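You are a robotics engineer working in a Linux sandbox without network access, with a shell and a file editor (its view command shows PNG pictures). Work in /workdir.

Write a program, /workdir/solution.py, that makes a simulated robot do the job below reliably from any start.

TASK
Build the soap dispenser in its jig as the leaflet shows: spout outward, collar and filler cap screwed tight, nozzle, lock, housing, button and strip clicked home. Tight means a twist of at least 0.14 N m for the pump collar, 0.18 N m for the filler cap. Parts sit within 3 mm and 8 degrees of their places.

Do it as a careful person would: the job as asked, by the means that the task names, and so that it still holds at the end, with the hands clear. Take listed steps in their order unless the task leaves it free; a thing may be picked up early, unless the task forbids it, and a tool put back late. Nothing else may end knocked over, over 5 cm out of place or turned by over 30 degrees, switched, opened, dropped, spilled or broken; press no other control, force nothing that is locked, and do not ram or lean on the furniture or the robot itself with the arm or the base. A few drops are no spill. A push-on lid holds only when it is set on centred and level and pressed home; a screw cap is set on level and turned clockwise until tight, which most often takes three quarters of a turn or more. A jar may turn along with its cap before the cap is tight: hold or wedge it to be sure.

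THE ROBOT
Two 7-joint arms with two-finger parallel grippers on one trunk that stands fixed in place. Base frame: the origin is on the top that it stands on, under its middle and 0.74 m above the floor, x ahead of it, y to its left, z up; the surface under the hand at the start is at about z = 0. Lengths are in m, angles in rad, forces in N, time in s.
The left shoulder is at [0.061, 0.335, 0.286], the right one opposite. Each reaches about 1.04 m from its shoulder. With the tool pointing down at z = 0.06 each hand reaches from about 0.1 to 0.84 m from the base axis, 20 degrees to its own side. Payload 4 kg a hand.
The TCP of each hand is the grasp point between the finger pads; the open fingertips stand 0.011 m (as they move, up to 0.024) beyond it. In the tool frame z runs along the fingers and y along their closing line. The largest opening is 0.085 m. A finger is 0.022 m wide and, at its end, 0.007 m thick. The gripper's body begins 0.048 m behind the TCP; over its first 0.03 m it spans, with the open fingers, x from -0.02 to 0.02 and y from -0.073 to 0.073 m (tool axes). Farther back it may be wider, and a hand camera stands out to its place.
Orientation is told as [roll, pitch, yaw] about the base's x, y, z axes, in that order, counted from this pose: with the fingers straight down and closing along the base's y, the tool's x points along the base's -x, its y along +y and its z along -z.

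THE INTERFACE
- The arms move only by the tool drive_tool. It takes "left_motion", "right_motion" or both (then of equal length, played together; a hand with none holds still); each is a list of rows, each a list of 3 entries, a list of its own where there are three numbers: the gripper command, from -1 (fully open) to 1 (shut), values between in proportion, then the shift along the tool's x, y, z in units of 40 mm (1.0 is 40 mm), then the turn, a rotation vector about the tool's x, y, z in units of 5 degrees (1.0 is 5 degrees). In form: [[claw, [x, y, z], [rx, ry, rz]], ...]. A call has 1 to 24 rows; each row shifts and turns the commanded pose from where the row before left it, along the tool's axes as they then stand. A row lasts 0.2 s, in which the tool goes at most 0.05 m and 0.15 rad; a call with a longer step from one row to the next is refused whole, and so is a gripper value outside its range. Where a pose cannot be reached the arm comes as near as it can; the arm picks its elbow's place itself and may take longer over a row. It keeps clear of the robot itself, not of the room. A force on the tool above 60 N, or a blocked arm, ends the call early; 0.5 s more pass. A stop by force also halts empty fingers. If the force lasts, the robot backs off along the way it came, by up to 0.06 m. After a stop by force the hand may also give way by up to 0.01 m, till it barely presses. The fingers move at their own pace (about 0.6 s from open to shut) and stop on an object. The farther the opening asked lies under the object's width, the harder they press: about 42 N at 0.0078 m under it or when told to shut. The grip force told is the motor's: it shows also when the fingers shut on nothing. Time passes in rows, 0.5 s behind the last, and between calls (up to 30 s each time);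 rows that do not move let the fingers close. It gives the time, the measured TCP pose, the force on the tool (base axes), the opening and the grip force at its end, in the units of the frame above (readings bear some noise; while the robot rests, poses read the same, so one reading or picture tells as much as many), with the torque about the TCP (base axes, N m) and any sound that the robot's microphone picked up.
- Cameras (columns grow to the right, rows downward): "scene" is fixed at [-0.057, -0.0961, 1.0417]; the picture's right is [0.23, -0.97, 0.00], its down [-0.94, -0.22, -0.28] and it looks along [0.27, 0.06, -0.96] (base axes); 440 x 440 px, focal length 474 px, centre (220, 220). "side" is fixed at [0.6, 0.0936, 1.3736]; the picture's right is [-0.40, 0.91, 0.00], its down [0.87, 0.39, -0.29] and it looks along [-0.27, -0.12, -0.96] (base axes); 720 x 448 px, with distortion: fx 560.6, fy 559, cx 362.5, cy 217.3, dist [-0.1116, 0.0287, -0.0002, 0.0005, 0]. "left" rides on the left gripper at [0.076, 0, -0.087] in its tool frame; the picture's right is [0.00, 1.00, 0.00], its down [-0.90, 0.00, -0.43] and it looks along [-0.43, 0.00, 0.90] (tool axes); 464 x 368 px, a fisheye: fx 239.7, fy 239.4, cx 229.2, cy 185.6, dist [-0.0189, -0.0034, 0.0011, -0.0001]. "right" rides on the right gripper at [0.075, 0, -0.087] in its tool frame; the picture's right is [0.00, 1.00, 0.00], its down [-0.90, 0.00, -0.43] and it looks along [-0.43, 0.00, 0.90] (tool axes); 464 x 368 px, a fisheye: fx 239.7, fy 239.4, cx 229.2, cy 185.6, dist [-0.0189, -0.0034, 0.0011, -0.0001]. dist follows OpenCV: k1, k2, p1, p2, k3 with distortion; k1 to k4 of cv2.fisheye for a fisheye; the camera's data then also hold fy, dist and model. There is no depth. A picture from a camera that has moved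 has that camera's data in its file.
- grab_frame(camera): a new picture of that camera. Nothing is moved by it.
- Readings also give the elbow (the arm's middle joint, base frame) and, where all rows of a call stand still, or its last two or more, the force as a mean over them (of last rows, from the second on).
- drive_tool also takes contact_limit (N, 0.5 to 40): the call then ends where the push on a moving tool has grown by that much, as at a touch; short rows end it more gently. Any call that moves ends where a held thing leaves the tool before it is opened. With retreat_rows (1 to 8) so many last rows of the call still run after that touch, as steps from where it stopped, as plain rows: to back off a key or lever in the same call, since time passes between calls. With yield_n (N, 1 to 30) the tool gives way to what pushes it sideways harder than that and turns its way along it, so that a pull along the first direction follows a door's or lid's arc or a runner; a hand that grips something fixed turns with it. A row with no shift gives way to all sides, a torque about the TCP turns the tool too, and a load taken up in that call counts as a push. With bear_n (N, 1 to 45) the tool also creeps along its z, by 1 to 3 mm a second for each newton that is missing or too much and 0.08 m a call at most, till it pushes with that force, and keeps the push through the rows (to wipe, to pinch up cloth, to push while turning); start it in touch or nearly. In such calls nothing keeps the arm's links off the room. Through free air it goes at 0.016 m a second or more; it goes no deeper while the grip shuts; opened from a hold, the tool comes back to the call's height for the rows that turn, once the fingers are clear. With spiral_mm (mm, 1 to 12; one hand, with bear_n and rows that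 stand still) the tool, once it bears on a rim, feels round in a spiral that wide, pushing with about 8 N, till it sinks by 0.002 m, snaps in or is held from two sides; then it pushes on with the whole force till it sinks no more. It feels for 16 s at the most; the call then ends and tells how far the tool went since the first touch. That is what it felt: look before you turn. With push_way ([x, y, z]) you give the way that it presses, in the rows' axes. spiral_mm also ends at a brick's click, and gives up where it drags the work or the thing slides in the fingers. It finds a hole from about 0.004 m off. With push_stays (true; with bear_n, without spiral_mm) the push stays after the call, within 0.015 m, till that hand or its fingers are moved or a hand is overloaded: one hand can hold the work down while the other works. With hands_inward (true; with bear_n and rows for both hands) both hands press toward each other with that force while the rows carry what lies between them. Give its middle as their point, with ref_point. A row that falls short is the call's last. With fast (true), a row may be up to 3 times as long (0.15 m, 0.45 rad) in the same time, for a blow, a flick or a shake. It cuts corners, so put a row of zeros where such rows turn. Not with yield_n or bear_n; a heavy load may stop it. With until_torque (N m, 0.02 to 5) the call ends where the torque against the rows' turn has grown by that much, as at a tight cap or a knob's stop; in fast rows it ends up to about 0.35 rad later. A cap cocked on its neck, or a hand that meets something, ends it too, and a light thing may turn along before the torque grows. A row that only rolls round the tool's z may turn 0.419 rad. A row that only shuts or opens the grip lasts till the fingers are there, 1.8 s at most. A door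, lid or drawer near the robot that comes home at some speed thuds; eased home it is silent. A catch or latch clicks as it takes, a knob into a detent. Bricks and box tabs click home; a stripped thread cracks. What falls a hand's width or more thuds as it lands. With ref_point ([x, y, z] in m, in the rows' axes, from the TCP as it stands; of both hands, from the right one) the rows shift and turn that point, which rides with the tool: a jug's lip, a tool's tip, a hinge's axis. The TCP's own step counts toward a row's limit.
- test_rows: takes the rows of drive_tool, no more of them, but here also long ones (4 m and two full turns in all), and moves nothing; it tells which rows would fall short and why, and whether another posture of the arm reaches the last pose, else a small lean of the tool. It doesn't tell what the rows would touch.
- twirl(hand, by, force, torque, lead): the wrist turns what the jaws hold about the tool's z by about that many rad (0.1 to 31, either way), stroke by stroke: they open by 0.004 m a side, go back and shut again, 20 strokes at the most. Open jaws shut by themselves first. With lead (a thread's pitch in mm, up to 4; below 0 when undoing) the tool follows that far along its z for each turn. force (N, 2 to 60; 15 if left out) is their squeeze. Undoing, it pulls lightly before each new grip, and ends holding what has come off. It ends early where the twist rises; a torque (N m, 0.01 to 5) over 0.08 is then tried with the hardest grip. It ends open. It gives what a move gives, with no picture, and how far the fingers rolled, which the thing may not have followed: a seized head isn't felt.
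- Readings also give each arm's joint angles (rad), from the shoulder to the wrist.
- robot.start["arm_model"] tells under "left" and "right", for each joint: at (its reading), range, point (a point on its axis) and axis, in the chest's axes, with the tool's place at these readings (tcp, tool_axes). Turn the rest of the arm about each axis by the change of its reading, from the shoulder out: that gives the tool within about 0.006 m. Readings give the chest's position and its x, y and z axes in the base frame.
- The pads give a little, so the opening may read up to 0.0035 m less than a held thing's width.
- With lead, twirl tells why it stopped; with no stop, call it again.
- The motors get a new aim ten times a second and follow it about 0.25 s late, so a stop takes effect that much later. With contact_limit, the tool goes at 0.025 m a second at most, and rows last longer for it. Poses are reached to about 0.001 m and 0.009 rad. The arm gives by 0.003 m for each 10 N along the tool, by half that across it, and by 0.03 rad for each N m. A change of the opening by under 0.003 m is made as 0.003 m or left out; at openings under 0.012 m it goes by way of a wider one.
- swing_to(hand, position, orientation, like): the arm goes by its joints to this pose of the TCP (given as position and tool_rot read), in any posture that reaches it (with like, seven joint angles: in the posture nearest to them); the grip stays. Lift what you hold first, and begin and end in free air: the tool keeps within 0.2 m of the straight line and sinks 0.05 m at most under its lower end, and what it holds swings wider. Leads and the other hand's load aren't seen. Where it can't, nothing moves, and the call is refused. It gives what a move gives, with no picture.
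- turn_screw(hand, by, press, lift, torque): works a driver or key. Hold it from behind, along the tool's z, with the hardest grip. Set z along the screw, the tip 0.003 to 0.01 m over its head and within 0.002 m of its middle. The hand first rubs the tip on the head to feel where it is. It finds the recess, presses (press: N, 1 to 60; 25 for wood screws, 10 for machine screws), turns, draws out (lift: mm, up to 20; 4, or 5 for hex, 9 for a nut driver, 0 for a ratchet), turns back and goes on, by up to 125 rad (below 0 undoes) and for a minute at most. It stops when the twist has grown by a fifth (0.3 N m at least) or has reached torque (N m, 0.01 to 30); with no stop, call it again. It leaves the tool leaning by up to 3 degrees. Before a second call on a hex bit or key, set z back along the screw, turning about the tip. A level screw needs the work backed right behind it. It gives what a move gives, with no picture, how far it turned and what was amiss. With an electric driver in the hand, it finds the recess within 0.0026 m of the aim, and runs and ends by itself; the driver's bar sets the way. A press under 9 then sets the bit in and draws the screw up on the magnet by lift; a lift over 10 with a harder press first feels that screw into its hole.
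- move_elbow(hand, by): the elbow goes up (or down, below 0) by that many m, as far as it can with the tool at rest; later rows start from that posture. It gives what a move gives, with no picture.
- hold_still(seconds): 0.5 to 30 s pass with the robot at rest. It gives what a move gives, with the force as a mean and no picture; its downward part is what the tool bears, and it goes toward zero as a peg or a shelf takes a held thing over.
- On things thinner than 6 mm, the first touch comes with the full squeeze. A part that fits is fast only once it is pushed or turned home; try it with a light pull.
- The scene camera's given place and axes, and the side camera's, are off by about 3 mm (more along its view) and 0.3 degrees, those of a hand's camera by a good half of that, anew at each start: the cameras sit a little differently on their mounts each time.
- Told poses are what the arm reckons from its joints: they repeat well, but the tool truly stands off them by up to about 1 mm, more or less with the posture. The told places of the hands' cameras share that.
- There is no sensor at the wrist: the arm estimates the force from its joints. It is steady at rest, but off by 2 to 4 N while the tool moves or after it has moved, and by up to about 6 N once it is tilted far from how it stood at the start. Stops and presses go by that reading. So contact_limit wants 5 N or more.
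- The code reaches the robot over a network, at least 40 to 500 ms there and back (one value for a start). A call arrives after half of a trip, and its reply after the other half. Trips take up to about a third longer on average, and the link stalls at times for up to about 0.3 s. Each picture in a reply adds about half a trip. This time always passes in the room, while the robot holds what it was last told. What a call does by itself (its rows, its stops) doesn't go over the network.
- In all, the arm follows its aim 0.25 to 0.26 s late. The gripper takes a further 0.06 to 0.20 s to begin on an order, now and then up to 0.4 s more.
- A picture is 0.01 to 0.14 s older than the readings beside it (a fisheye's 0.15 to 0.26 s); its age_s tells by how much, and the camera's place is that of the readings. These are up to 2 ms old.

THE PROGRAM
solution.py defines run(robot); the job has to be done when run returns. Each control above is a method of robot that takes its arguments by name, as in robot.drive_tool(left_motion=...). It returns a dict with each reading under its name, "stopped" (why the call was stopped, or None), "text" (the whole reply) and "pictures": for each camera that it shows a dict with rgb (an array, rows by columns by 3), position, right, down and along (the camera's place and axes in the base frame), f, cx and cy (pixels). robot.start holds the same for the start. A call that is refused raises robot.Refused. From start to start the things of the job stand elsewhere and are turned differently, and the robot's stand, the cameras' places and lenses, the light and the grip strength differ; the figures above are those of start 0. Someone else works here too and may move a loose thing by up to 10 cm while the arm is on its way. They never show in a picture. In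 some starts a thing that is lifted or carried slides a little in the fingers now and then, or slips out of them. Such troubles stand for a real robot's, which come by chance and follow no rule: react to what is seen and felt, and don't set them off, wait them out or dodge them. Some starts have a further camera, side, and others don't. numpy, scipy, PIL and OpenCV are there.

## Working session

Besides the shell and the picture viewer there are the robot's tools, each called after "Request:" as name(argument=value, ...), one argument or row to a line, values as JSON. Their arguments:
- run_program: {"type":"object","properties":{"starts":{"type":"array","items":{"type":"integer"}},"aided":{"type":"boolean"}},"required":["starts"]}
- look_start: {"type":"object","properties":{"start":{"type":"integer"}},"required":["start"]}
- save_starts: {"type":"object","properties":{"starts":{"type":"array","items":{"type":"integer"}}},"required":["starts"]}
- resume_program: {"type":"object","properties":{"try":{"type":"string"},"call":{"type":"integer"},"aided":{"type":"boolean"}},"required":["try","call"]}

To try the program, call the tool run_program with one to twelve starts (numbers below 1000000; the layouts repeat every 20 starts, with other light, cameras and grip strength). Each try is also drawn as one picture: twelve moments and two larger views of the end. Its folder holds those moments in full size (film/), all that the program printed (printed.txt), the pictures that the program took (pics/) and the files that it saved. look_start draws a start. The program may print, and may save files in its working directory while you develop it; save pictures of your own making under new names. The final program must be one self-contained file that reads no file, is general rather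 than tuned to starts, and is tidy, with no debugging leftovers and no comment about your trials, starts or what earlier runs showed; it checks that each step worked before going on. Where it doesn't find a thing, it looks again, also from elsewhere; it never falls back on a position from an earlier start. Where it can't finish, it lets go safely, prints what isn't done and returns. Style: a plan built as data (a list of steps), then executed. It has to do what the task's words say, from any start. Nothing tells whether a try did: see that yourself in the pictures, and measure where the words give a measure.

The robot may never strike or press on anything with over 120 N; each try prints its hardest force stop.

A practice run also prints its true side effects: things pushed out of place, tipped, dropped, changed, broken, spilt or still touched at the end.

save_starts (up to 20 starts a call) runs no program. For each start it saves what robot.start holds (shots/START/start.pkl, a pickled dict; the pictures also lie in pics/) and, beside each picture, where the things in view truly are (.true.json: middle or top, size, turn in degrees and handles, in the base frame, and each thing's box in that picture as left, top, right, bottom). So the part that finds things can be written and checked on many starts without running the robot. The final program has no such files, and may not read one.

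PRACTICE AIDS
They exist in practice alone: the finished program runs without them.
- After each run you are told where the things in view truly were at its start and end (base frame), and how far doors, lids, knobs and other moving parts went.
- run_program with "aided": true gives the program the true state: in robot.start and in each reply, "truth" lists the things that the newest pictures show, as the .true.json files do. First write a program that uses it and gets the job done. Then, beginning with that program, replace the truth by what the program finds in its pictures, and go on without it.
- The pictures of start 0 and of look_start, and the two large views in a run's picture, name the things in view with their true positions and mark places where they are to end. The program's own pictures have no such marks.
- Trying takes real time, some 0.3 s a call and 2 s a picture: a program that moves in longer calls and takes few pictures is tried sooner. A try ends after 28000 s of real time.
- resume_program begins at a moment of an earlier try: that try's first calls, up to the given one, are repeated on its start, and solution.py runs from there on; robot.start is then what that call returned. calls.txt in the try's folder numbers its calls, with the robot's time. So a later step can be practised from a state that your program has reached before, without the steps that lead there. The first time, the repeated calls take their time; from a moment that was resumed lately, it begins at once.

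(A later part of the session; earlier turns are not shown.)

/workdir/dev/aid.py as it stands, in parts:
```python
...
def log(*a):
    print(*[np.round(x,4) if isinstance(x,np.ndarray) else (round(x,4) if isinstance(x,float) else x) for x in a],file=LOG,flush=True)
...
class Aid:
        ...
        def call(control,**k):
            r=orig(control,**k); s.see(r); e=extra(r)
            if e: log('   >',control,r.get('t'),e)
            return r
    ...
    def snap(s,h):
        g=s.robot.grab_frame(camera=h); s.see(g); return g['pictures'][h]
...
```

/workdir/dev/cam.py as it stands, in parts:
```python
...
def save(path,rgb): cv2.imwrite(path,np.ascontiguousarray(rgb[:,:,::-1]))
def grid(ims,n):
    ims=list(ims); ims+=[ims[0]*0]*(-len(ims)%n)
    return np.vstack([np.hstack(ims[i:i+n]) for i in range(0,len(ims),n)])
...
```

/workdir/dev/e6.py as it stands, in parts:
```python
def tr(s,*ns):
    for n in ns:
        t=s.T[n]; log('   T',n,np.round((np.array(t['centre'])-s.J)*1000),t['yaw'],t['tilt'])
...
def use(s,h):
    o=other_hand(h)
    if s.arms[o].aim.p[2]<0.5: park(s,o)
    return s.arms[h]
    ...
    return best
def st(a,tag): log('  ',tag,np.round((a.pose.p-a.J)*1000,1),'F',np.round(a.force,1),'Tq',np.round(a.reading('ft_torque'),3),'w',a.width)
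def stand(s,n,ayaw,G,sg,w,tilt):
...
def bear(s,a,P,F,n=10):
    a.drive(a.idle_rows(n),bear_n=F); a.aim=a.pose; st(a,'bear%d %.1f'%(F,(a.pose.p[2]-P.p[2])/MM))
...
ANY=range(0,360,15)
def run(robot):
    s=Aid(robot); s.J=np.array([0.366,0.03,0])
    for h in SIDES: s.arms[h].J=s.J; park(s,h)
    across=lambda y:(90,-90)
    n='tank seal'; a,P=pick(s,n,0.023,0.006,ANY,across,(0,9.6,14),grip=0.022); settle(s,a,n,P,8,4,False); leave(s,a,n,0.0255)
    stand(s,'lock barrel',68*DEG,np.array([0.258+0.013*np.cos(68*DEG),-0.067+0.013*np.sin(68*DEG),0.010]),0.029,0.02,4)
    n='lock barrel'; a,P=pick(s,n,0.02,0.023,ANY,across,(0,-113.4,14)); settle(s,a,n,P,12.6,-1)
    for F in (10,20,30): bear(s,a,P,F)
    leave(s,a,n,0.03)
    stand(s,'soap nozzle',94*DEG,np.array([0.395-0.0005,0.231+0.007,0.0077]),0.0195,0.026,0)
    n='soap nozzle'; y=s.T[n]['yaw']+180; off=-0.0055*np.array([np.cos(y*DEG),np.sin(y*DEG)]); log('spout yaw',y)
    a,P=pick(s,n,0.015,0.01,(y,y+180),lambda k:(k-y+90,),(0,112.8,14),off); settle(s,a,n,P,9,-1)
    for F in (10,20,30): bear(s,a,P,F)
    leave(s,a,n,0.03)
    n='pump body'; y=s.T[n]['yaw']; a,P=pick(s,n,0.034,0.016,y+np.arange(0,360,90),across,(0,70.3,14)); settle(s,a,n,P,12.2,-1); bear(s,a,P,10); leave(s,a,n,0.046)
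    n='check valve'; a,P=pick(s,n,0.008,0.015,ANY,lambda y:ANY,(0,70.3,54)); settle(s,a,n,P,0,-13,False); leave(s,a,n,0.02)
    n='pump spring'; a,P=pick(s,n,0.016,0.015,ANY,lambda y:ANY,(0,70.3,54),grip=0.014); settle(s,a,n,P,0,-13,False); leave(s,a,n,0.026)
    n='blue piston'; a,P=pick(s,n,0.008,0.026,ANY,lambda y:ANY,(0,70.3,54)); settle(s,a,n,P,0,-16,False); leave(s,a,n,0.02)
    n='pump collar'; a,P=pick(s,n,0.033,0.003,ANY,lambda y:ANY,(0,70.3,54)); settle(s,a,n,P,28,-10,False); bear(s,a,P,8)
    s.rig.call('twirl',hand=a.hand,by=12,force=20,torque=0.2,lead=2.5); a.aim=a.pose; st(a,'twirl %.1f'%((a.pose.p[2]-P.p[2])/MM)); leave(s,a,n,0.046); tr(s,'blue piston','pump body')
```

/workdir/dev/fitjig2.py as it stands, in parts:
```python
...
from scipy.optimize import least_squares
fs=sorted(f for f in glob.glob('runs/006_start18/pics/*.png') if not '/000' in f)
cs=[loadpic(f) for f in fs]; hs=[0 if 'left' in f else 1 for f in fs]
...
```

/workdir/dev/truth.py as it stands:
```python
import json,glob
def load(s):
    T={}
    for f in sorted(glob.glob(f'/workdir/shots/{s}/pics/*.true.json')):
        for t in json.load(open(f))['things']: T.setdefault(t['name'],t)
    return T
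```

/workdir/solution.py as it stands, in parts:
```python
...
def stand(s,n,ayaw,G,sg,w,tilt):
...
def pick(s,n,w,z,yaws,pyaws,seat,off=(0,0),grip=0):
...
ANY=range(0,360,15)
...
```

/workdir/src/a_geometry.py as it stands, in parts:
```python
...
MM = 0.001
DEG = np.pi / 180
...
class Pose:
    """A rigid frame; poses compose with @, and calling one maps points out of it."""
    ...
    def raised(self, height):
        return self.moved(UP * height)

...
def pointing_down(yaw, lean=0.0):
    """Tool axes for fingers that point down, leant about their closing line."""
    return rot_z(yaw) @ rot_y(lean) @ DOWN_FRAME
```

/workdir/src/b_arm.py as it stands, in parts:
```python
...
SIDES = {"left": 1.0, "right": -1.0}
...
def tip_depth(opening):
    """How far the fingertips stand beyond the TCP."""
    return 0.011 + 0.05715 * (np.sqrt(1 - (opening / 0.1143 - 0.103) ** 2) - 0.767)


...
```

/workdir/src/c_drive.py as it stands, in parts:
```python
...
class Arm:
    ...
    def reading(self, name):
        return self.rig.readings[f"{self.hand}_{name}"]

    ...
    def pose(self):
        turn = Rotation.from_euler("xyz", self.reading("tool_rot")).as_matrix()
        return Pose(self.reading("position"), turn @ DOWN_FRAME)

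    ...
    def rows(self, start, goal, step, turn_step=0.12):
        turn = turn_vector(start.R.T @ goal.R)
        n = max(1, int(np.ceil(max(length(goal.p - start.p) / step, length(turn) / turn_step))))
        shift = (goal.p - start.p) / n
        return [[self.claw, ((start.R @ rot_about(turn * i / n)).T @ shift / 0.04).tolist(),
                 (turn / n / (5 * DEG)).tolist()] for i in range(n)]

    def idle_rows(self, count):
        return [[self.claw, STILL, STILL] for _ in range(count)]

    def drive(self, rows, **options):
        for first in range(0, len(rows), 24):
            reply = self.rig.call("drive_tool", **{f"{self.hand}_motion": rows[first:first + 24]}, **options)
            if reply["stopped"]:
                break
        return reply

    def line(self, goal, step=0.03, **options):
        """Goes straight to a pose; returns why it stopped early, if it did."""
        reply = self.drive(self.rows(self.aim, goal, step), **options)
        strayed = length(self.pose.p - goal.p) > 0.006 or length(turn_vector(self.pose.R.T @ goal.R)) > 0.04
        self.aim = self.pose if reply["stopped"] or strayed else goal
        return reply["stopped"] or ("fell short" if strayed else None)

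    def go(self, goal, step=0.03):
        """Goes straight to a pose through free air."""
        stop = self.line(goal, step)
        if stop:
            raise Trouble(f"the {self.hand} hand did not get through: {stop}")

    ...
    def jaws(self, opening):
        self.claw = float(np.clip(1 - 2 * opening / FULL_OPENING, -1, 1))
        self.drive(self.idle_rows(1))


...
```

Request:
run_program(
  starts=[18],
  aided=true,
)

```text
start 18: the program crashed; ended at 0 s after 0 calls; force stops 0; side effects: none; picture: runs/009_start18/film.png
truly, at the start (base frame, m): pump body middle [0.306, 0.286, 0.02], turned -110.0 degrees; check valve middle [0.481, -0.001, 0.011], turned 130.0 degrees; pump spring middle [0.354, 0.336, 0.011], turned -2.0 degrees; blue piston middle [0.462, 0.203, 0.02], turned 175.0 degrees; tank seal middle [0.153, -0.068, 0.005], turned -175.0 degrees; soap tank middle [0.487, -0.277, 0.028], turned -101.0 degrees; filler sieve middle [0.483, 0.098, 0.011], turned -90.0 degrees; pump collar middle [0.253, 0.215, 0.007], turned 91.0 degrees; soap nozzle middle [0.395, 0.231, 0.006], turned -176.0 degrees; lock barrel middle [0.258, -0.067, 0.009], turned -112.0 degrees; pump housing middle [0.494, 0.34, 0.024], turned -171.0 degrees; push button middle [0.19, -0.009, 0.008], turned 147.0 degrees; filler cap middle [0.174, -0.221, 0.009], turned -47.0 degrees; front strip middle [0.484, -0.133, 0.006], turned -34.0 degrees; back plate middle [0.366, 0.03, 0.024], turned -90.0 degrees; leaflet middle [0.642, 0.058, 0.133], turned -89.0 degrees
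truly, at the end (base frame, m): pump body middle [0.306, 0.286, 0.02], turned -110.0 degrees; check valve middle [0.481, -0.001, 0.011], turned 130.0 degrees; pump spring middle [0.354, 0.336, 0.011], turned -2.0 degrees; blue piston middle [0.462, 0.203, 0.02], turned 175.0 degrees; tank seal middle [0.153, -0.068, 0.005], turned -175.0 degrees; soap tank middle [0.487, -0.277, 0.028], turned -101.0 degrees; filler sieve middle [0.483, 0.098, 0.011], turned -90.0 degrees; pump collar middle [0.253, 0.215, 0.007], turned 91.0 degrees; soap nozzle middle [0.395, 0.231, 0.006], turned -176.0 degrees; lock barrel middle [0.258, -0.067, 0.009], turned -112.0 degrees; pump housing middle [0.494, 0.34, 0.024], turned -171.0 degrees; push button middle [0.19, -0.009, 0.008], turned 147.0 degrees; filler cap middle [0.174, -0.221, 0.009], turned -47.0 degrees; front strip middle [0.484, -0.133, 0.006], turned -34.0 degrees; back plate middle [0.366, 0.03, 0.024], turned -90.0 degrees; leaflet middle [0.642, 0.058, 0.133], turned -89.0 degrees
Traceback (most recent call last):
  File "solution.py", line 431, in run
    for h in SIDES: s.arms[h].J=s.J; park(s,h)
                                     ~~~~^^^^^
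  File "solution.py", line 375, in park
    P=Pose([0.36,SIDES[h]*0.38,0.55],pointing_down(SIDES[h]*1.57)); s.travel(h,P,inverse(h,P,0))
                                                                    ~~~~~~~~^^^^^^^^^^^^^^^^^^^^
  File "solution.py", line 368, in travel
    a.swing(pose,q)
    ~~~~~~~^^^^^^^^
  File "solution.py", line 306, in swing
    orientation=angles.tolist(), like=joints.tolist())
                                      ^^^^^^^^^^^^^
AttributeError: 'NoneType' object has no attribute 'tolist'
```

```bash
cd /workdir && sed -i 's/0.38,0.55\]/0.38,0.485]/; s/aim.p\[2\]<0.5:/aim.p[2]<0.47:/' dev/e6.py && cat src/a_geometry.py src/b_arm.py src/c_drive.py dev/aid.py dev/e6.py > solution.py && cat > /tmp/mock.py <<'E'
import pickle,runpy,os,sys,numpy as np
from scipy.spatial.transform import Rotation as Ro
os.makedirs('/tmp/mk',exist_ok=True); os.chdir('/tmp/mk'); open('log.txt','w')
class R:
    class Refused(Exception): pass
    def __init__(s):
        s.start=pickle.load(open('/workdir/shots/18/start.pkl','rb')); s.r=dict(s.start); s.r['text']=''; s.r['stopped']=None
        sys.path.insert(0,'/workdir/dev'); from truth import load; s.start['truth']=list(load(18).values())
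    def swing_to(s,hand,position,orientation,like):
        s.r[hand+'_position']=position; s.r[hand+'_tool_rot']=orientation; s.r[hand+'_joint angles']=like; return s.r
    def drive_tool(s,**k):
        D=np.diag([-1,1,-1.])
        for h in ('left','right'):
            for c,d,t in k.get(h+'_motion',[]):
                M=Ro.from_euler('xyz',s.r[h+'_tool_rot']).as_matrix()@D
                s.r[h+'_position']=np.array(s.r[h+'_position'])+M@d*0.04; s.r[h+'_tool_rot']=Ro.from_matrix(M@Ro.from_rotvec(np.array(t)*np.pi/36).as_matrix()@D).as_euler('xyz')
        return s.r
    def grab_frame(s,camera): return {'pictures':{camera:None}}
    def twirl(s,**k): return s.r
    def hold_still(s,**k): return s.r
runpy.run_path('/workdir/solution.py')['run'](R())
E
time python3 /tmp/mock.py; grep -E "==|stand" /tmp/mk/log.txt
```

```text
== tank seal right 0.0194 -75.0 -90.0
lock barrel stand 0.0118 right 35 -1 [0.246 0.13  0.029]
== lock barrel right 0.0199 -120.0 -90.0
soap nozzle stand 0.0178 left 35 -1 [ 0.246  -0.21    0.0195]
== soap nozzle left 0.0195 -176.0 -90.0
== pump body left 0.0198 160.0 90.0
== check valve right 0.0199 -135.0 -120.0
== pump spring left 0.02 180.0 150.0
== blue piston left 0.02 165.0 150.0
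== pump collar right 0.0199 -105.0 -120.0
real	0m3.857s
user	0m3.969s
sys	0m0.054s
```

Request:
run_program(
  starts=[18],
  aided=true,
)

```text
start 18: the program crashed; ended at 106 s after 55 calls; force stops 0; side effects: none; picture: runs/010_start18/film.png
truly, at the start (base frame, m): pump body middle [0.306, 0.286, 0.02], turned -110.0 degrees; check valve middle [0.481, -0.001, 0.011], turned 130.0 degrees; pump spring middle [0.354, 0.336, 0.011], turned -2.0 degrees; blue piston middle [0.462, 0.203, 0.02], turned 175.0 degrees; tank seal middle [0.153, -0.068, 0.005], turned -175.0 degrees; soap tank middle [0.487, -0.277, 0.028], turned -101.0 degrees; filler sieve middle [0.483, 0.098, 0.011], turned -90.0 degrees; pump collar middle [0.253, 0.215, 0.007], turned 91.0 degrees; soap nozzle middle [0.395, 0.231, 0.006], turned -176.0 degrees; lock barrel middle [0.258, -0.067, 0.009], turned -112.0 degrees; pump housing middle [0.494, 0.34, 0.024], turned -171.0 degrees; push button middle [0.19, -0.009, 0.008], turned 147.0 degrees; filler cap middle [0.174, -0.221, 0.009], turned -47.0 degrees; front strip middle [0.484, -0.133, 0.006], turned -34.0 degrees; back plate middle [0.366, 0.03, 0.024], turned -90.0 degrees; leaflet middle [0.642, 0.058, 0.133], turned -89.0 degrees
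truly, at the end (base frame, m): pump body middle [0.306, 0.286, 0.02], turned -110.0 degrees; check valve middle [0.481, -0.001, 0.011], turned 130.0 degrees; pump spring middle [0.354, 0.336, 0.011], turned -2.0 degrees; blue piston middle [0.462, 0.203, 0.02], turned 175.0 degrees; tank seal middle [0.367, 0.039, 0.019], turned 168.0 degrees; soap tank middle [0.487, -0.277, 0.028], turned -101.0 degrees; filler sieve middle [0.483, 0.098, 0.011], turned -90.0 degrees; pump collar middle [0.253, 0.215, 0.007], turned 91.0 degrees; soap nozzle middle [0.395, 0.231, 0.006], turned -176.0 degrees; lock barrel middle [0.367, -0.084, 0.034], turned -132.0 degrees; pump housing middle [0.494, 0.34, 0.024], turned -171.0 degrees; push button middle [0.19, -0.009, 0.008], turned 147.0 degrees; filler cap middle [0.174, -0.221, 0.009], turned -47.0 degrees; front strip middle [0.484, -0.133, 0.006], turned -34.0 degrees; back plate middle [0.367, 0.03, 0.024], turned -90.0 degrees; leaflet middle [0.642, 0.058, 0.133], turned -89.0 degrees
Traceback (most recent call last):
  File "solution.py", line 437, in run
    leave(s,a,n,0.03)
    ~~~~~^^^^^^^^^^^^
  File "solution.py", line 427, in leave
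    a.jaws(op); st(a,'open'); a.go(a.aim.raised(0.04),0.01); s.snap(a.hand); tr(s,n,'back plate')
                              ~~~~^^^^^^^^^^^^^^^^^^^^^^^^^
  File "solution.py", line 297, in go
    raise Trouble(f"the {self.hand} hand did not get through: {stop}")
<run_path>.Trouble: the left hand did not get through: fell short
```

```bash
cd /workdir && cat runs/010_start18/log.txt | cut -c1-330
```

```text
== tank seal right 0.0194 -75.0 -90.0
   grip [-212.7  -98.1   30. ] F [ 0.8  0.1 -0.6] Tq [-0.11  0.23  0.08] w 0.0229
   T tank seal [ 0. 10. 30.] 168.0 1
   T back plate [ 0.  0. 24.] -90.0 0
   hover [-0.1  9.5 54.7] F [-0.5  0.7 -0.3] Tq [-0.1   0.03  0.14] w 0.0229
   in 4.1 [ 0.1  9.8 48.1] F [ 0.7 -0.5  0.3] Tq [0.07 0.21 0.14] w 0.0229
   open [ 0.1  9.7 48.1] F [ 0.6 -0.6  0.4] Tq [0.07 0.23 0.15] w 0.0255
   T tank seal [ 0. 10. 19.] 167.0 0
   T back plate [ 0.  0. 24.] -90.0 0
lock barrel stand 0.0118 right 35 -1 [0.246 0.13  0.029]
   grip [-100.7  -79.4   30.6] F [ 1.4 -2.1  1.2] Tq [ 0.39  0.37 -0.05] w 0.0197
   T lock barrel [-108.  -97.  109.] -111.0 86
   T lock barrel [-120.  100.   21.] -90.0 1
   down [-120.3   79.8   36.8] F [-2.   1.  -2.4] Tq [ 0.22 -0.22 -0.08] w 0.0197
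   T lock barrel [-120.  100.   16.] -90.0 0
== lock barrel left 0.02 135.0 90.0
   grip [-120.1  100.3   47.5] F [-0.5 -1.6  0.6] Tq [ 0.25 -0.15 -0.07] w 0.0197
   T lock barrel [   0. -113.   46.] -135.0 1
   T back plate [ 0.  0. 24.] -90.0 0
   hover [-1.000e-01 -1.135e+02  7.700e+01] F [-0.9 -0.9  0.7] Tq [ 0.14 -0.36 -0.09] w 0.0197
   > drive_tool 77.9 stopped in row 12 (left hand): the force on the tool changed by as much as was asked; the commanded pose now lies on the row's line, as far along as the tool got
   in 6.2 [   0.2 -113.6   67.4] F [ 0.3 -1.2  0.4] Tq [ 0.19 -0.17 -0.07] w 0.0197
   > drive_tool 95.1 the left tool went since the first touch: [0.0007, -0.0013, -0.0024]
   spiral 2.7 [   0.9 -115.    63.9] F [-1.6  3.5  8.4] Tq [ 0.02  0.12 -0.08] w 0.0197
   bear10 2.6 [   0.9 -115.2   63.8] F [-1.9  4.4 10.4] Tq [ 0.02  0.14 -0.09] w 0.0197
   bear20 2.0 [   1.  -116.    63.2] F [-3.7  5.7 18.8] Tq [ 0.01  0.21 -0.04] w 0.0197
   bear30 -1.1 [   1.1 -117.4   60.1] F [-5.8  6.6 28.7] Tq [ 0.08  0.22 -0.09] w 0.0197
   open [   1.  -117.3   60.2] F [-0.7 -1.   0.9] Tq [ 0.09 -0.05 -0.06] w 0.0299
```

```bash
cd /workdir && tail -14 runs/010_start18/calls.txt | cut -c1-400; ls runs/010_start18/pics runs/010_start18/film; cat > dev/sheet.py <<'E'
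import sys,glob; sys.path.insert(0,'/workdir/dev')
from cam import *
run=glob.glob('/workdir/runs/%s*'%sys.argv[1])[0]; ids=sys.argv[2:]
fs=[f for f in sorted(glob.glob(run+'/pics/*.png')) if not ids or int(f.split('/')[-1].split('_')[0]) in map(int,ids)]
ims=[]
for f in fs:
    if 'left' not in f[-10:] and 'right' not in f[-10:]: continue
    im=cv2.resize(cv2.imread(f)[120:320,129:329,::-1],None,fx=2,fy=2,interpolation=cv2.INTER_CUBIC); im=(255*(im/255.)**0.75).astype(np.uint8)
    cv2.putText(im,f.split('/')[-1][:-4],(5,15),0,0.5,(255,255,0)); ims.append(im)
save('/workdir/pics/t.png',grid(ims,min(4,len(ims))))
E
python3 dev/sheet.py 010
```

```text
42 67.9 s drive_tool
43 69.6 s drive_tool
44 72.4 s swing_to
45 73.7 s drive_tool
46 73.8 s grab_frame
47 75.0 s drive_tool
48 75.0 s grab_frame
49 77.9 s drive_tool
50 95.1 s drive_tool
51 97.6 s drive_tool
52 100.2 s drive_tool
53 102.7 s drive_tool
54 104.3 s drive_tool
55 105.7 s drive_tool
runs/010_start18/film:
00_0s.png
01_6s.png
02_19s.png
03_25s.png
04_37s.png
05_44s.png
06_57s.png
07_63s.png
08_75s.png
09_95s.png
10_106s.png
11_106s.png

runs/010_start18/pics:
000_left.json
000_left.png
000_right.json
000_right.png
000_scene.json
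000_scene.png
000_side.json
000_side.png
008_right.json
008_right.png
015_right.json
015_right.png
017_right.json
017_right.png
022_right.json
022_right.png
027_right.json
027_right.png
030_right.json
030_right.png
034_right.json
034_right.png
038_right.json
038_right.png
043_right.json
043_right.png
050_left.json
050_left.png
057_left.json
057_left.png
060_left.json
060_left.png
```

View /workdir/pics/t.png

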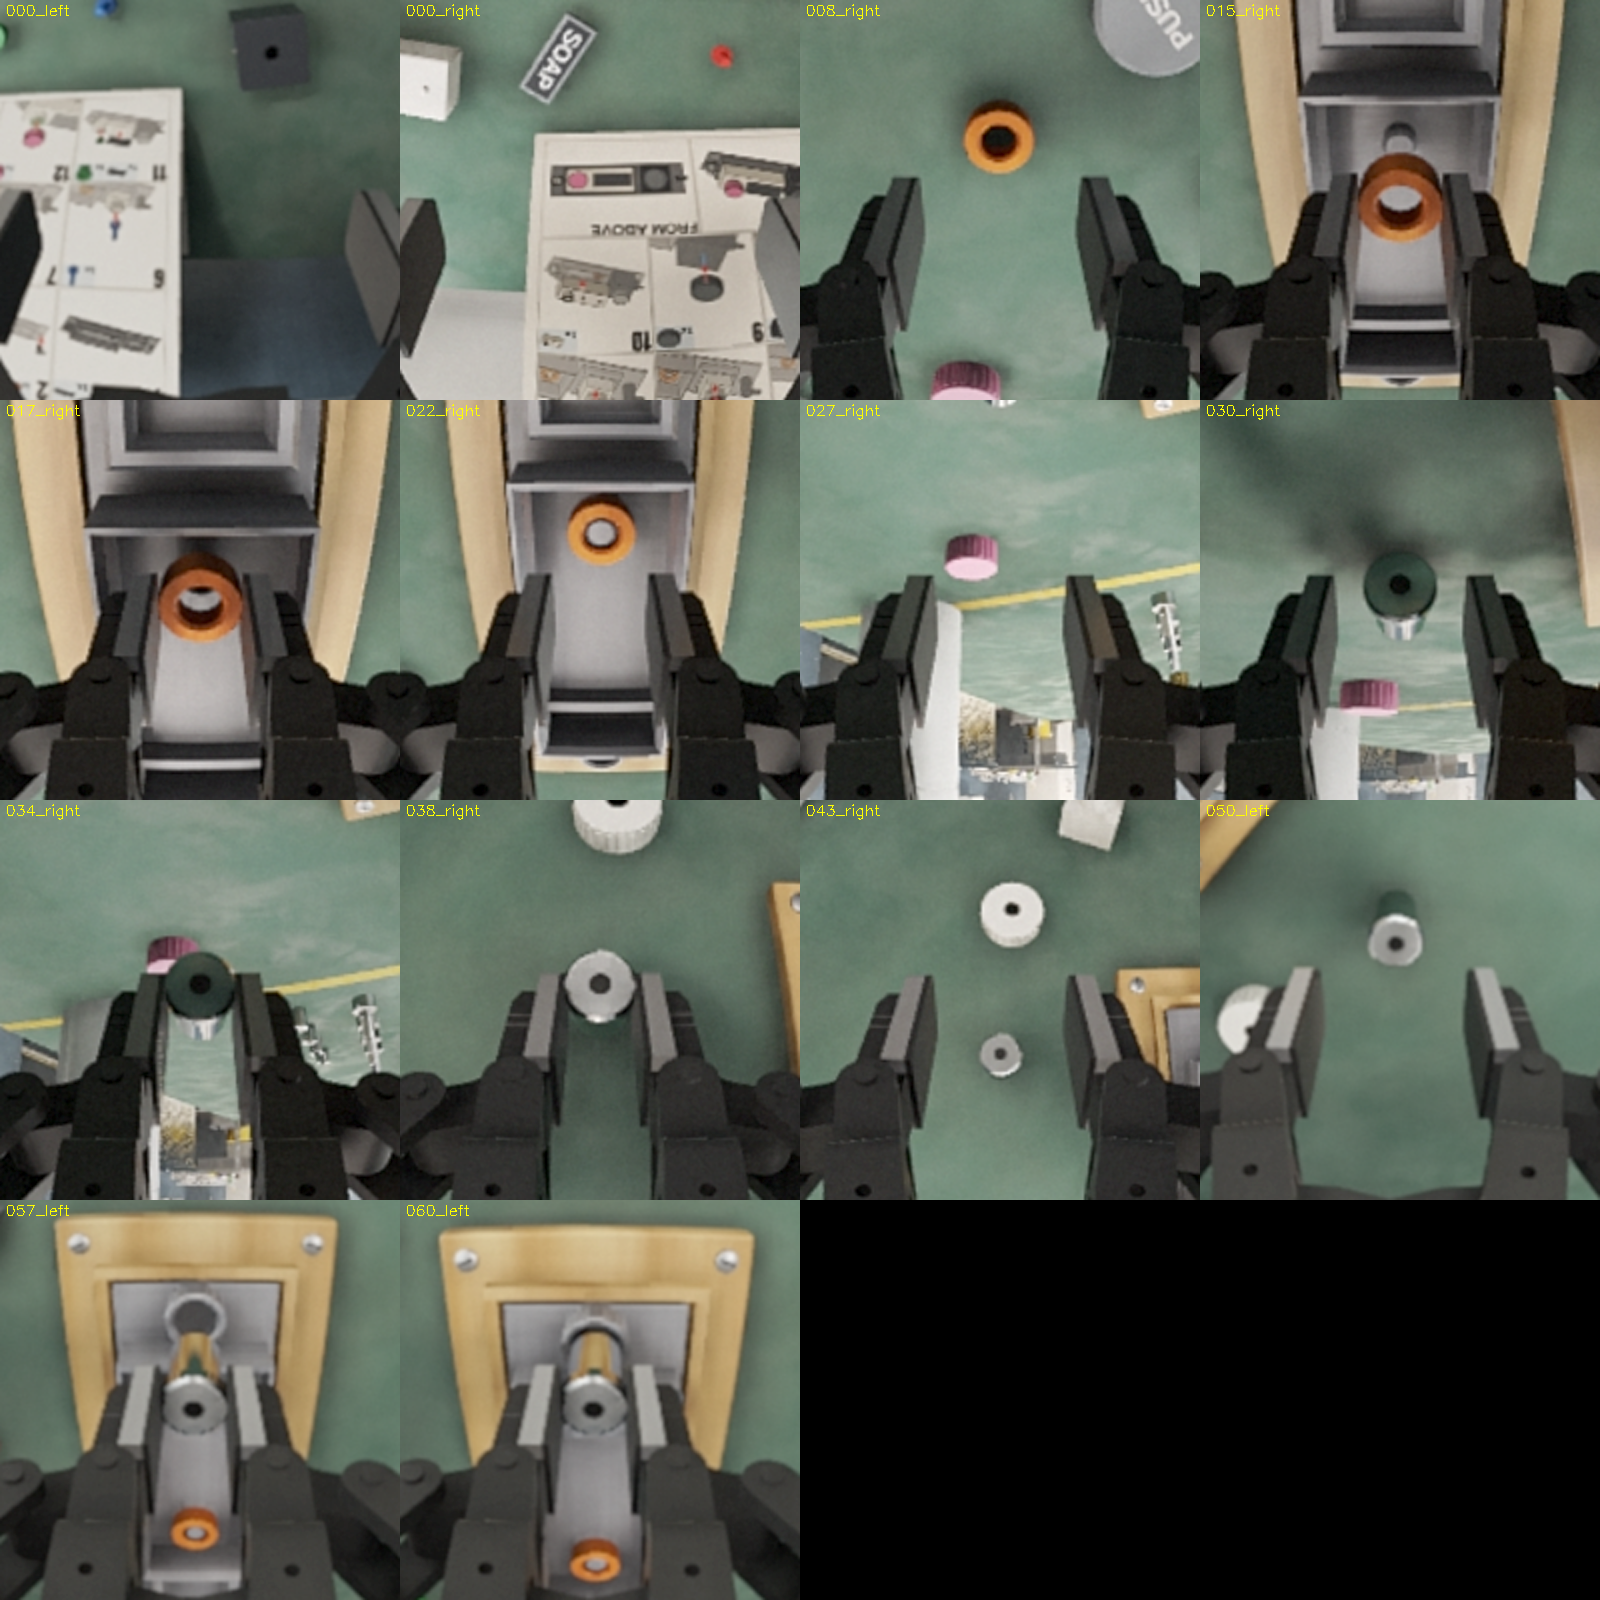

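```bash
cd /workdir && python3 - <<'E'
s=open('dev/e6.py').read()
s=s.replace("def st(a,tag): log('  ',tag,np.round((a.pose.p-a.J)*1000,1),","np.set_printoptions(suppress=True)\ndef st(a,tag): log('  ',tag,np.round((a.pose.p-a.J)*1000,1),np.round(np.array(a.reading('tool_rot'))/DEG,1),")
open('dev/lib6.py','w').write(s[:s.index('def run(robot)')])
E
cat > dev/e7.py <<'E'
def run(robot):
    s=Aid(robot); s.J=np.array([0.366,0.03,0])
    for h in SIDES: s.arms[h].J=s.J
    a=s.arms['left']; a.claw=1.0; n='lock barrel'
    P=Pose([0.366,0.03-0.1134,0.014+0.023+tip_depth(0.02)],pointing_down(np.pi/2))
    for z in (9,7,6,5,4,3,2,1,0,-1,-2,-3,-4,-5):
        a.drive(a.rows(a.aim,P.raised(z*MM),0.001)+a.idle_rows(2)); a.aim=P.raised(z*MM); st(a,'cmd %d got %.1f'%(z,(a.pose.p[2]-P.p[2])/MM))
        if z in (5,2,-1,-5): s.snap('left'); tr(s,n)
    a.jaws(0.03); st(a,'open'); a.line(P.raised(0.03)); st(a,'up'); a.jaws(0); s.snap('left'); tr(s,n,'back plate')
    Q=Pose([0.366,0.03-0.1134,0.046+tip_depth(0)],pointing_down(np.pi/2))
    a.line(Q.raised(0.008))
    for F in (8,16,24,32,40): bear(s,a,Q,F); s.snap('left'); tr(s,n,'back plate')
    log(a.line(a.aim.raised(0.04))); st(a,'up'); s.snap('left'); tr(s,n,'back plate')
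E
cat src/a_geometry.py src/b_arm.py src/c_drive.py dev/aid.py dev/lib6.py dev/e7.py > solution.py
```

```text
(no output)
```

Request:
resume_program(
  try="010_start18",
  call=47,
  aided=true,
)

```text
start 18: the program ran to its end; ended at 114 s after 35 calls; force stops 0; side effects: none; picture: runs/011_start18/film.png
truly, at the start (base frame, m): pump body middle [0.306, 0.286, 0.02], turned -110.0 degrees; check valve middle [0.481, -0.001, 0.011], turned 130.0 degrees; pump spring middle [0.354, 0.336, 0.011], turned -2.0 degrees; blue piston middle [0.462, 0.203, 0.02], turned 175.0 degrees; tank seal middle [0.153, -0.068, 0.005], turned -175.0 degrees; soap tank middle [0.487, -0.277, 0.028], turned -101.0 degrees; filler sieve middle [0.483, 0.098, 0.011], turned -90.0 degrees; pump collar middle [0.253, 0.215, 0.007], turned 91.0 degrees; soap nozzle middle [0.395, 0.231, 0.006], turned -176.0 degrees; lock barrel middle [0.258, -0.067, 0.009], turned -112.0 degrees; pump housing middle [0.494, 0.34, 0.024], turned -171.0 degrees; push button middle [0.19, -0.009, 0.008], turned 147.0 degrees; filler cap middle [0.174, -0.221, 0.009], turned -47.0 degrees; front strip middle [0.484, -0.133, 0.006], turned -34.0 degrees; back plate middle [0.366, 0.03, 0.024], turned -90.0 degrees; leaflet middle [0.642, 0.058, 0.133], turned -89.0 degrees
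truly, at the end (base frame, m): pump body middle [0.306, 0.286, 0.02], turned -110.0 degrees; check valve middle [0.481, -0.001, 0.011], turned 130.0 degrees; pump spring middle [0.354, 0.336, 0.011], turned -2.0 degrees; blue piston middle [0.462, 0.203, 0.02], turned 175.0 degrees; tank seal middle [0.367, 0.039, 0.019], turned 168.0 degrees; soap tank middle [0.487, -0.277, 0.028], turned -101.0 degrees; filler sieve middle [0.483, 0.098, 0.011], turned -90.0 degrees; pump collar middle [0.253, 0.215, 0.007], turned 91.0 degrees; soap nozzle middle [0.395, 0.231, 0.006], turned -176.0 degrees; lock barrel middle [0.367, -0.083, 0.03], turned -135.0 degrees; pump housing middle [0.494, 0.34, 0.024], turned -171.0 degrees; push button middle [0.19, -0.009, 0.008], turned 147.0 degrees; filler cap middle [0.174, -0.221, 0.009], turned -47.0 degrees; front strip middle [0.484, -0.133, 0.006], turned -34.0 degrees; back plate middle [0.367, 0.03, 0.024], turned -90.0 degrees; leaflet middle [0.642, 0.058, 0.133], turned -89.0 degrees
```

```bash
cd /workdir && cat runs/011*/log.txt | cut -c1-330
```

```text
   cmd 9 got 9.4 [  -0.3 -113.9   70.6] [-0.2  0.  89.9] F [ 0.4 -1.   1.5] Tq [ 0.26 -0.03 -0.07] w 0.0197
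   cmd 7 got 8.3 [  -0.4 -113.9   69.5] [-0.2 -0.1 89.9] F [-0.2  0.   3.4] Tq [ 0.21 -0.09 -0.06] w 0.0197
   cmd 6 got 7.6 [  -0.3 -113.8   68.8] [-0.2 -0.1 89.9] F [-0.2 -0.2  4.8] Tq [ 0.26 -0.04 -0.02] w 0.0197
   cmd 5 got 7.1 [  -0.2 -113.7   68.3] [-0.2  0.1 89.8] F [-0.2 -0.9  5.6] Tq [ 0.18 -0.04 -0.02] w 0.0197
   T lock barrel [   0. -113.   37.] -135.0 1
   cmd 4 got 6.1 [  -0.3 -114.1   67.3] [-0.2 -0.1 89.9] F [-0.3  0.4  5.3] Tq [ 0.17 -0.1  -0.06] w 0.0197
   cmd 3 got 5.7 [  -0.3 -113.9   66.9] [-0.2  0.1 89.8] F [-0.5 -0.7  6.2] Tq [ 0.17 -0.08 -0.07] w 0.0197
   cmd 2 got 5.1 [  -0.1 -113.7   66.3] [-0.2  0.  89.8] F [-0.7 -0.2  8.2] Tq [ 0.18  0.   -0.04] w 0.0197
   T lock barrel [   0. -113.   35.] -135.0 1
   cmd 1 got 4.9 [   0.  -113.8   66.1] [-0.2 -0.1 89.9] F [-0.9  1.3  9.4] Tq [ 0.23  0.01 -0.05] w 0.0197
   cmd 0 got 4.6 [   0.1 -113.7   65.8] [-0.2  0.  89.8] F [-0.8  0.1 10.5] Tq [ 0.24  0.02 -0.09] w 0.0197
   cmd -1 got 4.2 [   0.1 -113.7   65.4] [-0.2  0.  89.8] F [-1.1  0.4 12.3] Tq [ 0.27  0.06 -0.07] w 0.0197
   T lock barrel [   1. -114.   34.] -135.0 1
   cmd -2 got 4.1 [   0.2 -113.7   65.3] [-0.2  0.  89.8] F [-1.3  0.6 12.7] Tq [ 0.26  0.05 -0.08] w 0.0197
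   cmd -3 got 3.7 [   0.2 -113.7   64.9] [-0.2  0.  89.8] F [-1.6  0.9 14.3] Tq [ 0.27  0.06 -0.08] w 0.0197
   > drive_tool 93.6 heard: snap
   cmd -4 got -0.3 [   0.2 -114.1   60.9] [-0.2  0.1 89.8] F [-1.6 -0.4 10.3] Tq [ 0.16 -0.1  -0.07] w 0.0197
   cmd -5 got -0.3 [   0.2 -114.1   60.9] [-0.2  0.1 89.8] F [-1.8  0.  11.5] Tq [ 0.17 -0.1  -0.06] w 0.0197
   T lock barrel [   1. -114.   30.] -135.0 1
   open [  -0.3 -113.3   61. ] [-0.1 -0.1 89.9] F [-0.4 -1.1  1.6] Tq [ 0.23 -0.13 -0.08] w 0.0299
   up [  -0.5 -113.1   90.9] [-0.2 -0.1 89.8] F [-1.  -1.5 -0.4] Tq [ 0.25 -0.38 -0.08] w 0.0299
   T lock barrel [   0. -113.   30.] -135.0 1
   T back plate [ 0.  0. 24.] -90.0 0
   bear8 -0.4 [   0.5 -113.7   69.6] [-0.2 -0.2 89.9] F [-2.8  1.3  7.5] Tq [ 0.13 -0.4  -0.07] w 0.0
   T lock barrel [   0. -113.   30.] -135.0 0
   T back plate [ 0.  0. 24.] -90.0 0
   bear16 -0.6 [   0.9 -114.1   69.4] [-0.3  0.  89.8] F [-3.3  2.3 15.2] Tq [ 0.14 -0.41 -0.07] w 0.0
   T lock barrel [   1. -114.   30.] -135.0 1
   T back plate [ 1.  0. 23.] -90.0 0
   bear24 -1.0 [   1.  -114.3   69. ] [-0.3  0.  89.8] F [-5.1  5.  24.5] Tq [ 0.24 -0.34 -0.09] w 0.0
   T lock barrel [   1. -114.   30.] -135.0 1
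   T back plate [ 1.  0. 23.] -90.0 0
   bear32 -1.1 [   1.3 -114.4   68.9] [-0.3 -0.1 89.8] F [-6.5  7.  32. ] Tq [ 0.34 -0.27 -0.08] w 0.0
   T lock barrel [   1. -114.   30.] -135.0 2
   T back plate [ 1.  0. 23.] -90.0 0
   bear40 -1.2 [   1.4 -114.6   68.8] [-0.4 -0.1 89.9] F [-6.8  8.9 38.9] Tq [ 0.42 -0.26 -0.1 ] w 0.0
   T lock barrel [   1. -114.   30.] -135.0 2
   T back plate [ 1.  0. 23.] -90.0 0
fell short
   up [   0.1 -112.8   87.7] [-0.2 -0.1 89.9] F [-1.1 -2.3 -0.9] Tq [ 0.31 -0.21 -0.08] w 0.0
   T lock barrel [   1. -113.   30.] -135.0 0
   T back plate [ 1.  0. 24.] -90.0 0
```

```bash
cd /workdir
tail -2 runs/011*/calls.txt; python3 - <<'E'
import sys; sys.path.insert(0,'dev')
from truth import load
open('dev/t18.py','w').write('T18='+repr(load(18))+'\n')
E
cat >> dev/lib6.py <<'E'
def push(s,a,n,P,top,low,Fmax,step=2):
    a.go(P.raised((top+25)*MM)); s.snap(a.hand); a.go(P.raised((top+3)*MM),0.01); s.snap(a.hand); tr(s,n); st(a,'hover'); F0=a.force; out=[]
    for z in np.arange(top+1,low-0.1,-step):
        r=a.drive(a.rows(a.aim,P.raised(z*MM),0.001)); a.aim=P.raised(z*MM); F=a.force-F0
        out.append('%.0f:%.1f(%.0f,%.0f,%.0f)'%(z,(a.pose.p[2]-P.p[2])/MM,*F))
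        if 'snap' in r['text'] or F[2]>Fmax: break
    log('   ',' '.join(out)); st(a,'end'); s.snap(a.hand); tr(s,n)
def leave(s,a,n,op):
    if a.pose.p[2]-a.aim.p[2]>0.002: a.drive(a.rows(a.aim,a.aim.raised(a.pose.p[2]-a.aim.p[2]-0.001),0.004)); a.aim=a.pose
    a.jaws(op); a.line(a.aim.raised(0.04),0.01); a.aim=a.pose; s.snap(a.hand); tr(s,n,'back plate')
def begin(robot):
    s=Aid(robot); s.J=np.array([0.366,0.03,0]); s.T={**T18,**s.T}
    for h in SIDES: s.arms[h].J=s.J
    return s
across=lambda y:(90,-90)
E
cat > dev/e7.py <<'E'
def run(robot):
    s=begin(robot); s.T['lock barrel']=dict(s.T['lock barrel'],centre=[0.366,-0.083,0.03],tilt=0)
    stand(s,'soap nozzle',94*DEG,np.array([0.395-0.0005,0.231+0.007,0.0077]),0.0195,0.026,0)
    n='soap nozzle'; y=s.T[n]['yaw']+180; off=-0.0055*np.array([np.cos(y*DEG),np.sin(y*DEG)]); log('spout yaw',y)
    a,P=pick(s,n,0.015,0.012,(y,y+180),lambda k:(k-y+90,),(0,112.8,14),off); push(s,a,n,P,9,-16,32); leave(s,a,n,0.03)
    n='pump body'; y=s.T[n]['yaw']; a,P=pick(s,n,0.034,0.016,y+np.arange(0,360,90),across,(0,70.3,14)); push(s,a,n,P,13,-6,10); leave(s,a,n,0.046)
    n='check valve'; a,P=pick(s,n,0.008,0.015,ANY,lambda y:ANY,(0,70.3,54)); push(s,a,n,P,0,-13,6); leave(s,a,n,0.02)
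    n='pump spring'; a,P=pick(s,n,0.016,0.015,ANY,lambda y:ANY,(0,70.3,54),grip=0.014); push(s,a,n,P,0,-13,6); leave(s,a,n,0.026)
    n='blue piston'; a,P=pick(s,n,0.008,0.026,ANY,lambda y:ANY,(0,70.3,54)); push(s,a,n,P,0,-19,6); leave(s,a,n,0.02)
    n='pump collar'; a,P=pick(s,n,0.033,0.003,ANY,lambda y:ANY,(0,70.3,54)); push(s,a,n,P,28,-14,7)
    s.rig.call('twirl',hand=a.hand,by=12,force=20,torque=0.2,lead=2.5); a.aim=a.pose; st(a,'twirl %.1f'%((a.pose.p[2]-P.p[2])/MM)); leave(s,a,n,0.046); tr(s,'blue piston','pump body')
E
cat src/a_geometry.py src/b_arm.py src/c_drive.py dev/aid.py dev/t18.py dev/lib6.py dev/e7.py > solution.py; python3 /tmp/mock.py; grep -E "==|stand" /tmp/mk/log.txt
```

```text
81 113.9 s drive_tool
82 114.0 s grab_frame
soap nozzle stand 0.0188 left 35 -1 [ 0.246  -0.21    0.0195]
== soap nozzle left 0.0196 -176.0 -90.0
== pump body left 0.0198 160.0 90.0
== check valve right 0.0199 -135.0 -120.0
== pump spring left 0.02 180.0 150.0
== blue piston left 0.02 165.0 150.0
== pump collar right 0.0199 -105.0 -120.0
```

Request:
resume_program(
  try="011_start18",
  call=81,
  aided=true,
)

```text
start 18: the program crashed; ended at 153 s after 25 calls; force stops 0; side effects: none; picture: runs/012_start18/film.png
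truly, at the start (base frame, m): pump body middle [0.306, 0.286, 0.02], turned -110.0 degrees; check valve middle [0.481, -0.001, 0.011], turned 130.0 degrees; pump spring middle [0.354, 0.336, 0.011], turned -2.0 degrees; blue piston middle [0.462, 0.203, 0.02], turned 175.0 degrees; tank seal middle [0.153, -0.068, 0.005], turned -175.0 degrees; soap tank middle [0.487, -0.277, 0.028], turned -101.0 degrees; filler sieve middle [0.483, 0.098, 0.011], turned -90.0 degrees; pump collar middle [0.253, 0.215, 0.007], turned 91.0 degrees; soap nozzle middle [0.395, 0.231, 0.006], turned -176.0 degrees; lock barrel middle [0.258, -0.067, 0.009], turned -112.0 degrees; pump housing middle [0.494, 0.34, 0.024], turned -171.0 degrees; push button middle [0.19, -0.009, 0.008], turned 147.0 degrees; filler cap middle [0.174, -0.221, 0.009], turned -47.0 degrees; front strip middle [0.484, -0.133, 0.006], turned -34.0 degrees; back plate middle [0.366, 0.03, 0.024], turned -90.0 degrees; leaflet middle [0.642, 0.058, 0.133], turned -89.0 degrees
truly, at the end (base frame, m): pump body middle [0.306, 0.286, 0.02], turned -110.0 degrees; check valve middle [0.481, -0.001, 0.011], turned 130.0 degrees; pump spring middle [0.354, 0.336, 0.011], turned -2.0 degrees; blue piston middle [0.462, 0.203, 0.02], turned 175.0 degrees; tank seal middle [0.367, 0.039, 0.019], turned 168.0 degrees; soap tank middle [0.487, -0.277, 0.028], turned -101.0 degrees; filler sieve middle [0.483, 0.098, 0.011], turned -90.0 degrees; pump collar middle [0.253, 0.215, 0.007], turned 91.0 degrees; soap nozzle middle [0.3, -0.221, 0.007], turned 110.0 degrees; lock barrel middle [0.367, -0.083, 0.03], turned -135.0 degrees; pump housing middle [0.494, 0.34, 0.024], turned -171.0 degrees; push button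 middle [0.19, -0.009, 0.008], turned 147.0 degrees; filler cap middle [0.174, -0.221, 0.009], turned -47.0 degrees; front strip middle [0.484, -0.133, 0.006], turned -34.0 degrees; hose tail middle [0.296, -0.385, 0.02], turned -90.0 degrees; mesh strainer middle [0.231, -0.385, 0.01], turned -90.0 degrees
Traceback (most recent call last):
  File "solution.py", line 450, in run
    a,P=pick(s,n,0.015,0.012,(y,y+180),lambda k:(k-y+90,),(0,112.8,14),off); push(s,a,n,P,9,-16,32); leave(s,a,n,0.03)
        ~~~~^^^^^^^^^^^^^^^^^^^^^^^^^^^^^^^^^^^^^^^^^^^^^^^^^^^^^^^^^^^^^^^
  File "solution.py", line 420, in pick
    s.travel(h,d[1].raised(0.13),d[2]); return a,d[1]
    ~~~~~~~~^^^^^^^^^^^^^^^^^^^^^^^^^^
  File "solution.py", line 368, in travel
    a.swing(pose,q)
    ~~~~~~~^^^^^^^^
  File "solution.py", line 309, in swing
    raise Trouble(f"the {self.hand} arm was stopped on its way: {reply['stopped']}")
<run_path>.Trouble: the left arm was stopped on its way: stopped (left hand): the held thing left the tool; the commanded pose is now the measured one
```

```bash
cd /workdir && cat runs/012*/log.txt | cut -c1-520
```

```text
soap nozzle stand 0.0188 left 35 -1 [ 0.246  -0.21    0.0195]
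   grip [ 28.  215.3  31. ] [  0.6 -34.9 -86.3] F [-2.7 -1.4  8.2] Tq [ 0.36 -0.27  0.03] w 0.0157
   T soap nozzle [ 32. 198. 104.] 174.0 90
   T soap nozzle [-123. -243.   14.] 23.0 10
   down [-119.9 -220.1   28.7] [ 0.  55.5 90. ] F [-0.6  0.   7.7] Tq [ 0.23 -0.14 -0.1 ] w 0.0151
   T soap nozzle [-120. -244.   13.] 22.0 0
spout yaw 202.0
== soap nozzle left 0.0184 -158.0 90.0
   grip [-115.  -241.9   36.1] [   0.1   -0.2 -158.2] F [-0.7 -1.1  1.4] Tq [ 0.01 -0.17 -0.05] w 0.0148
   > swing_to 152.6 heard: thud | stopped (left hand): the held thing left the tool; the commanded pose is now the measured one
```

```bash
cd /workdir && python3 dev/sheet.py 012; ls runs/012*/pics | head -30; cat runs/012*/calls.txt | tail -27 | tr '\n' ';'
```

```text
106_left.json
106_left.png
109_left.json
109_left.png
113_left.json
113_left.png
117_left.json
117_left.png
121_left.json
121_left.png
126_left.json
126_left.png
80 113.0 s grab_frame;81 113.9 s drive_tool;82 115.6 s drive_tool;83 119.9 s swing_to;84 121.3 s drive_tool;85 121.3 s grab_frame;86 122.9 s drive_tool;87 124.0 s drive_tool;88 124.1 s grab_frame;89 125.3 s drive_tool;90 126.8 s drive_tool;91 126.8 s grab_frame;92 134.1 s swing_to;93 135.4 s drive_tool;94 135.5 s grab_frame;95 136.7 s drive_tool;96 138.0 s drive_tool;97 140.0 s drive_tool;98 140.0 s grab_frame;99 146.3 s swing_to;100 147.3 s drive_tool;101 148.2 s drive_tool;102 148.3 s grab_frame;103 149.4 s drive_tool;104 150.4 s drive_tool;105 151.9 s drive_tool;106 152.6 s swing_to;
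```

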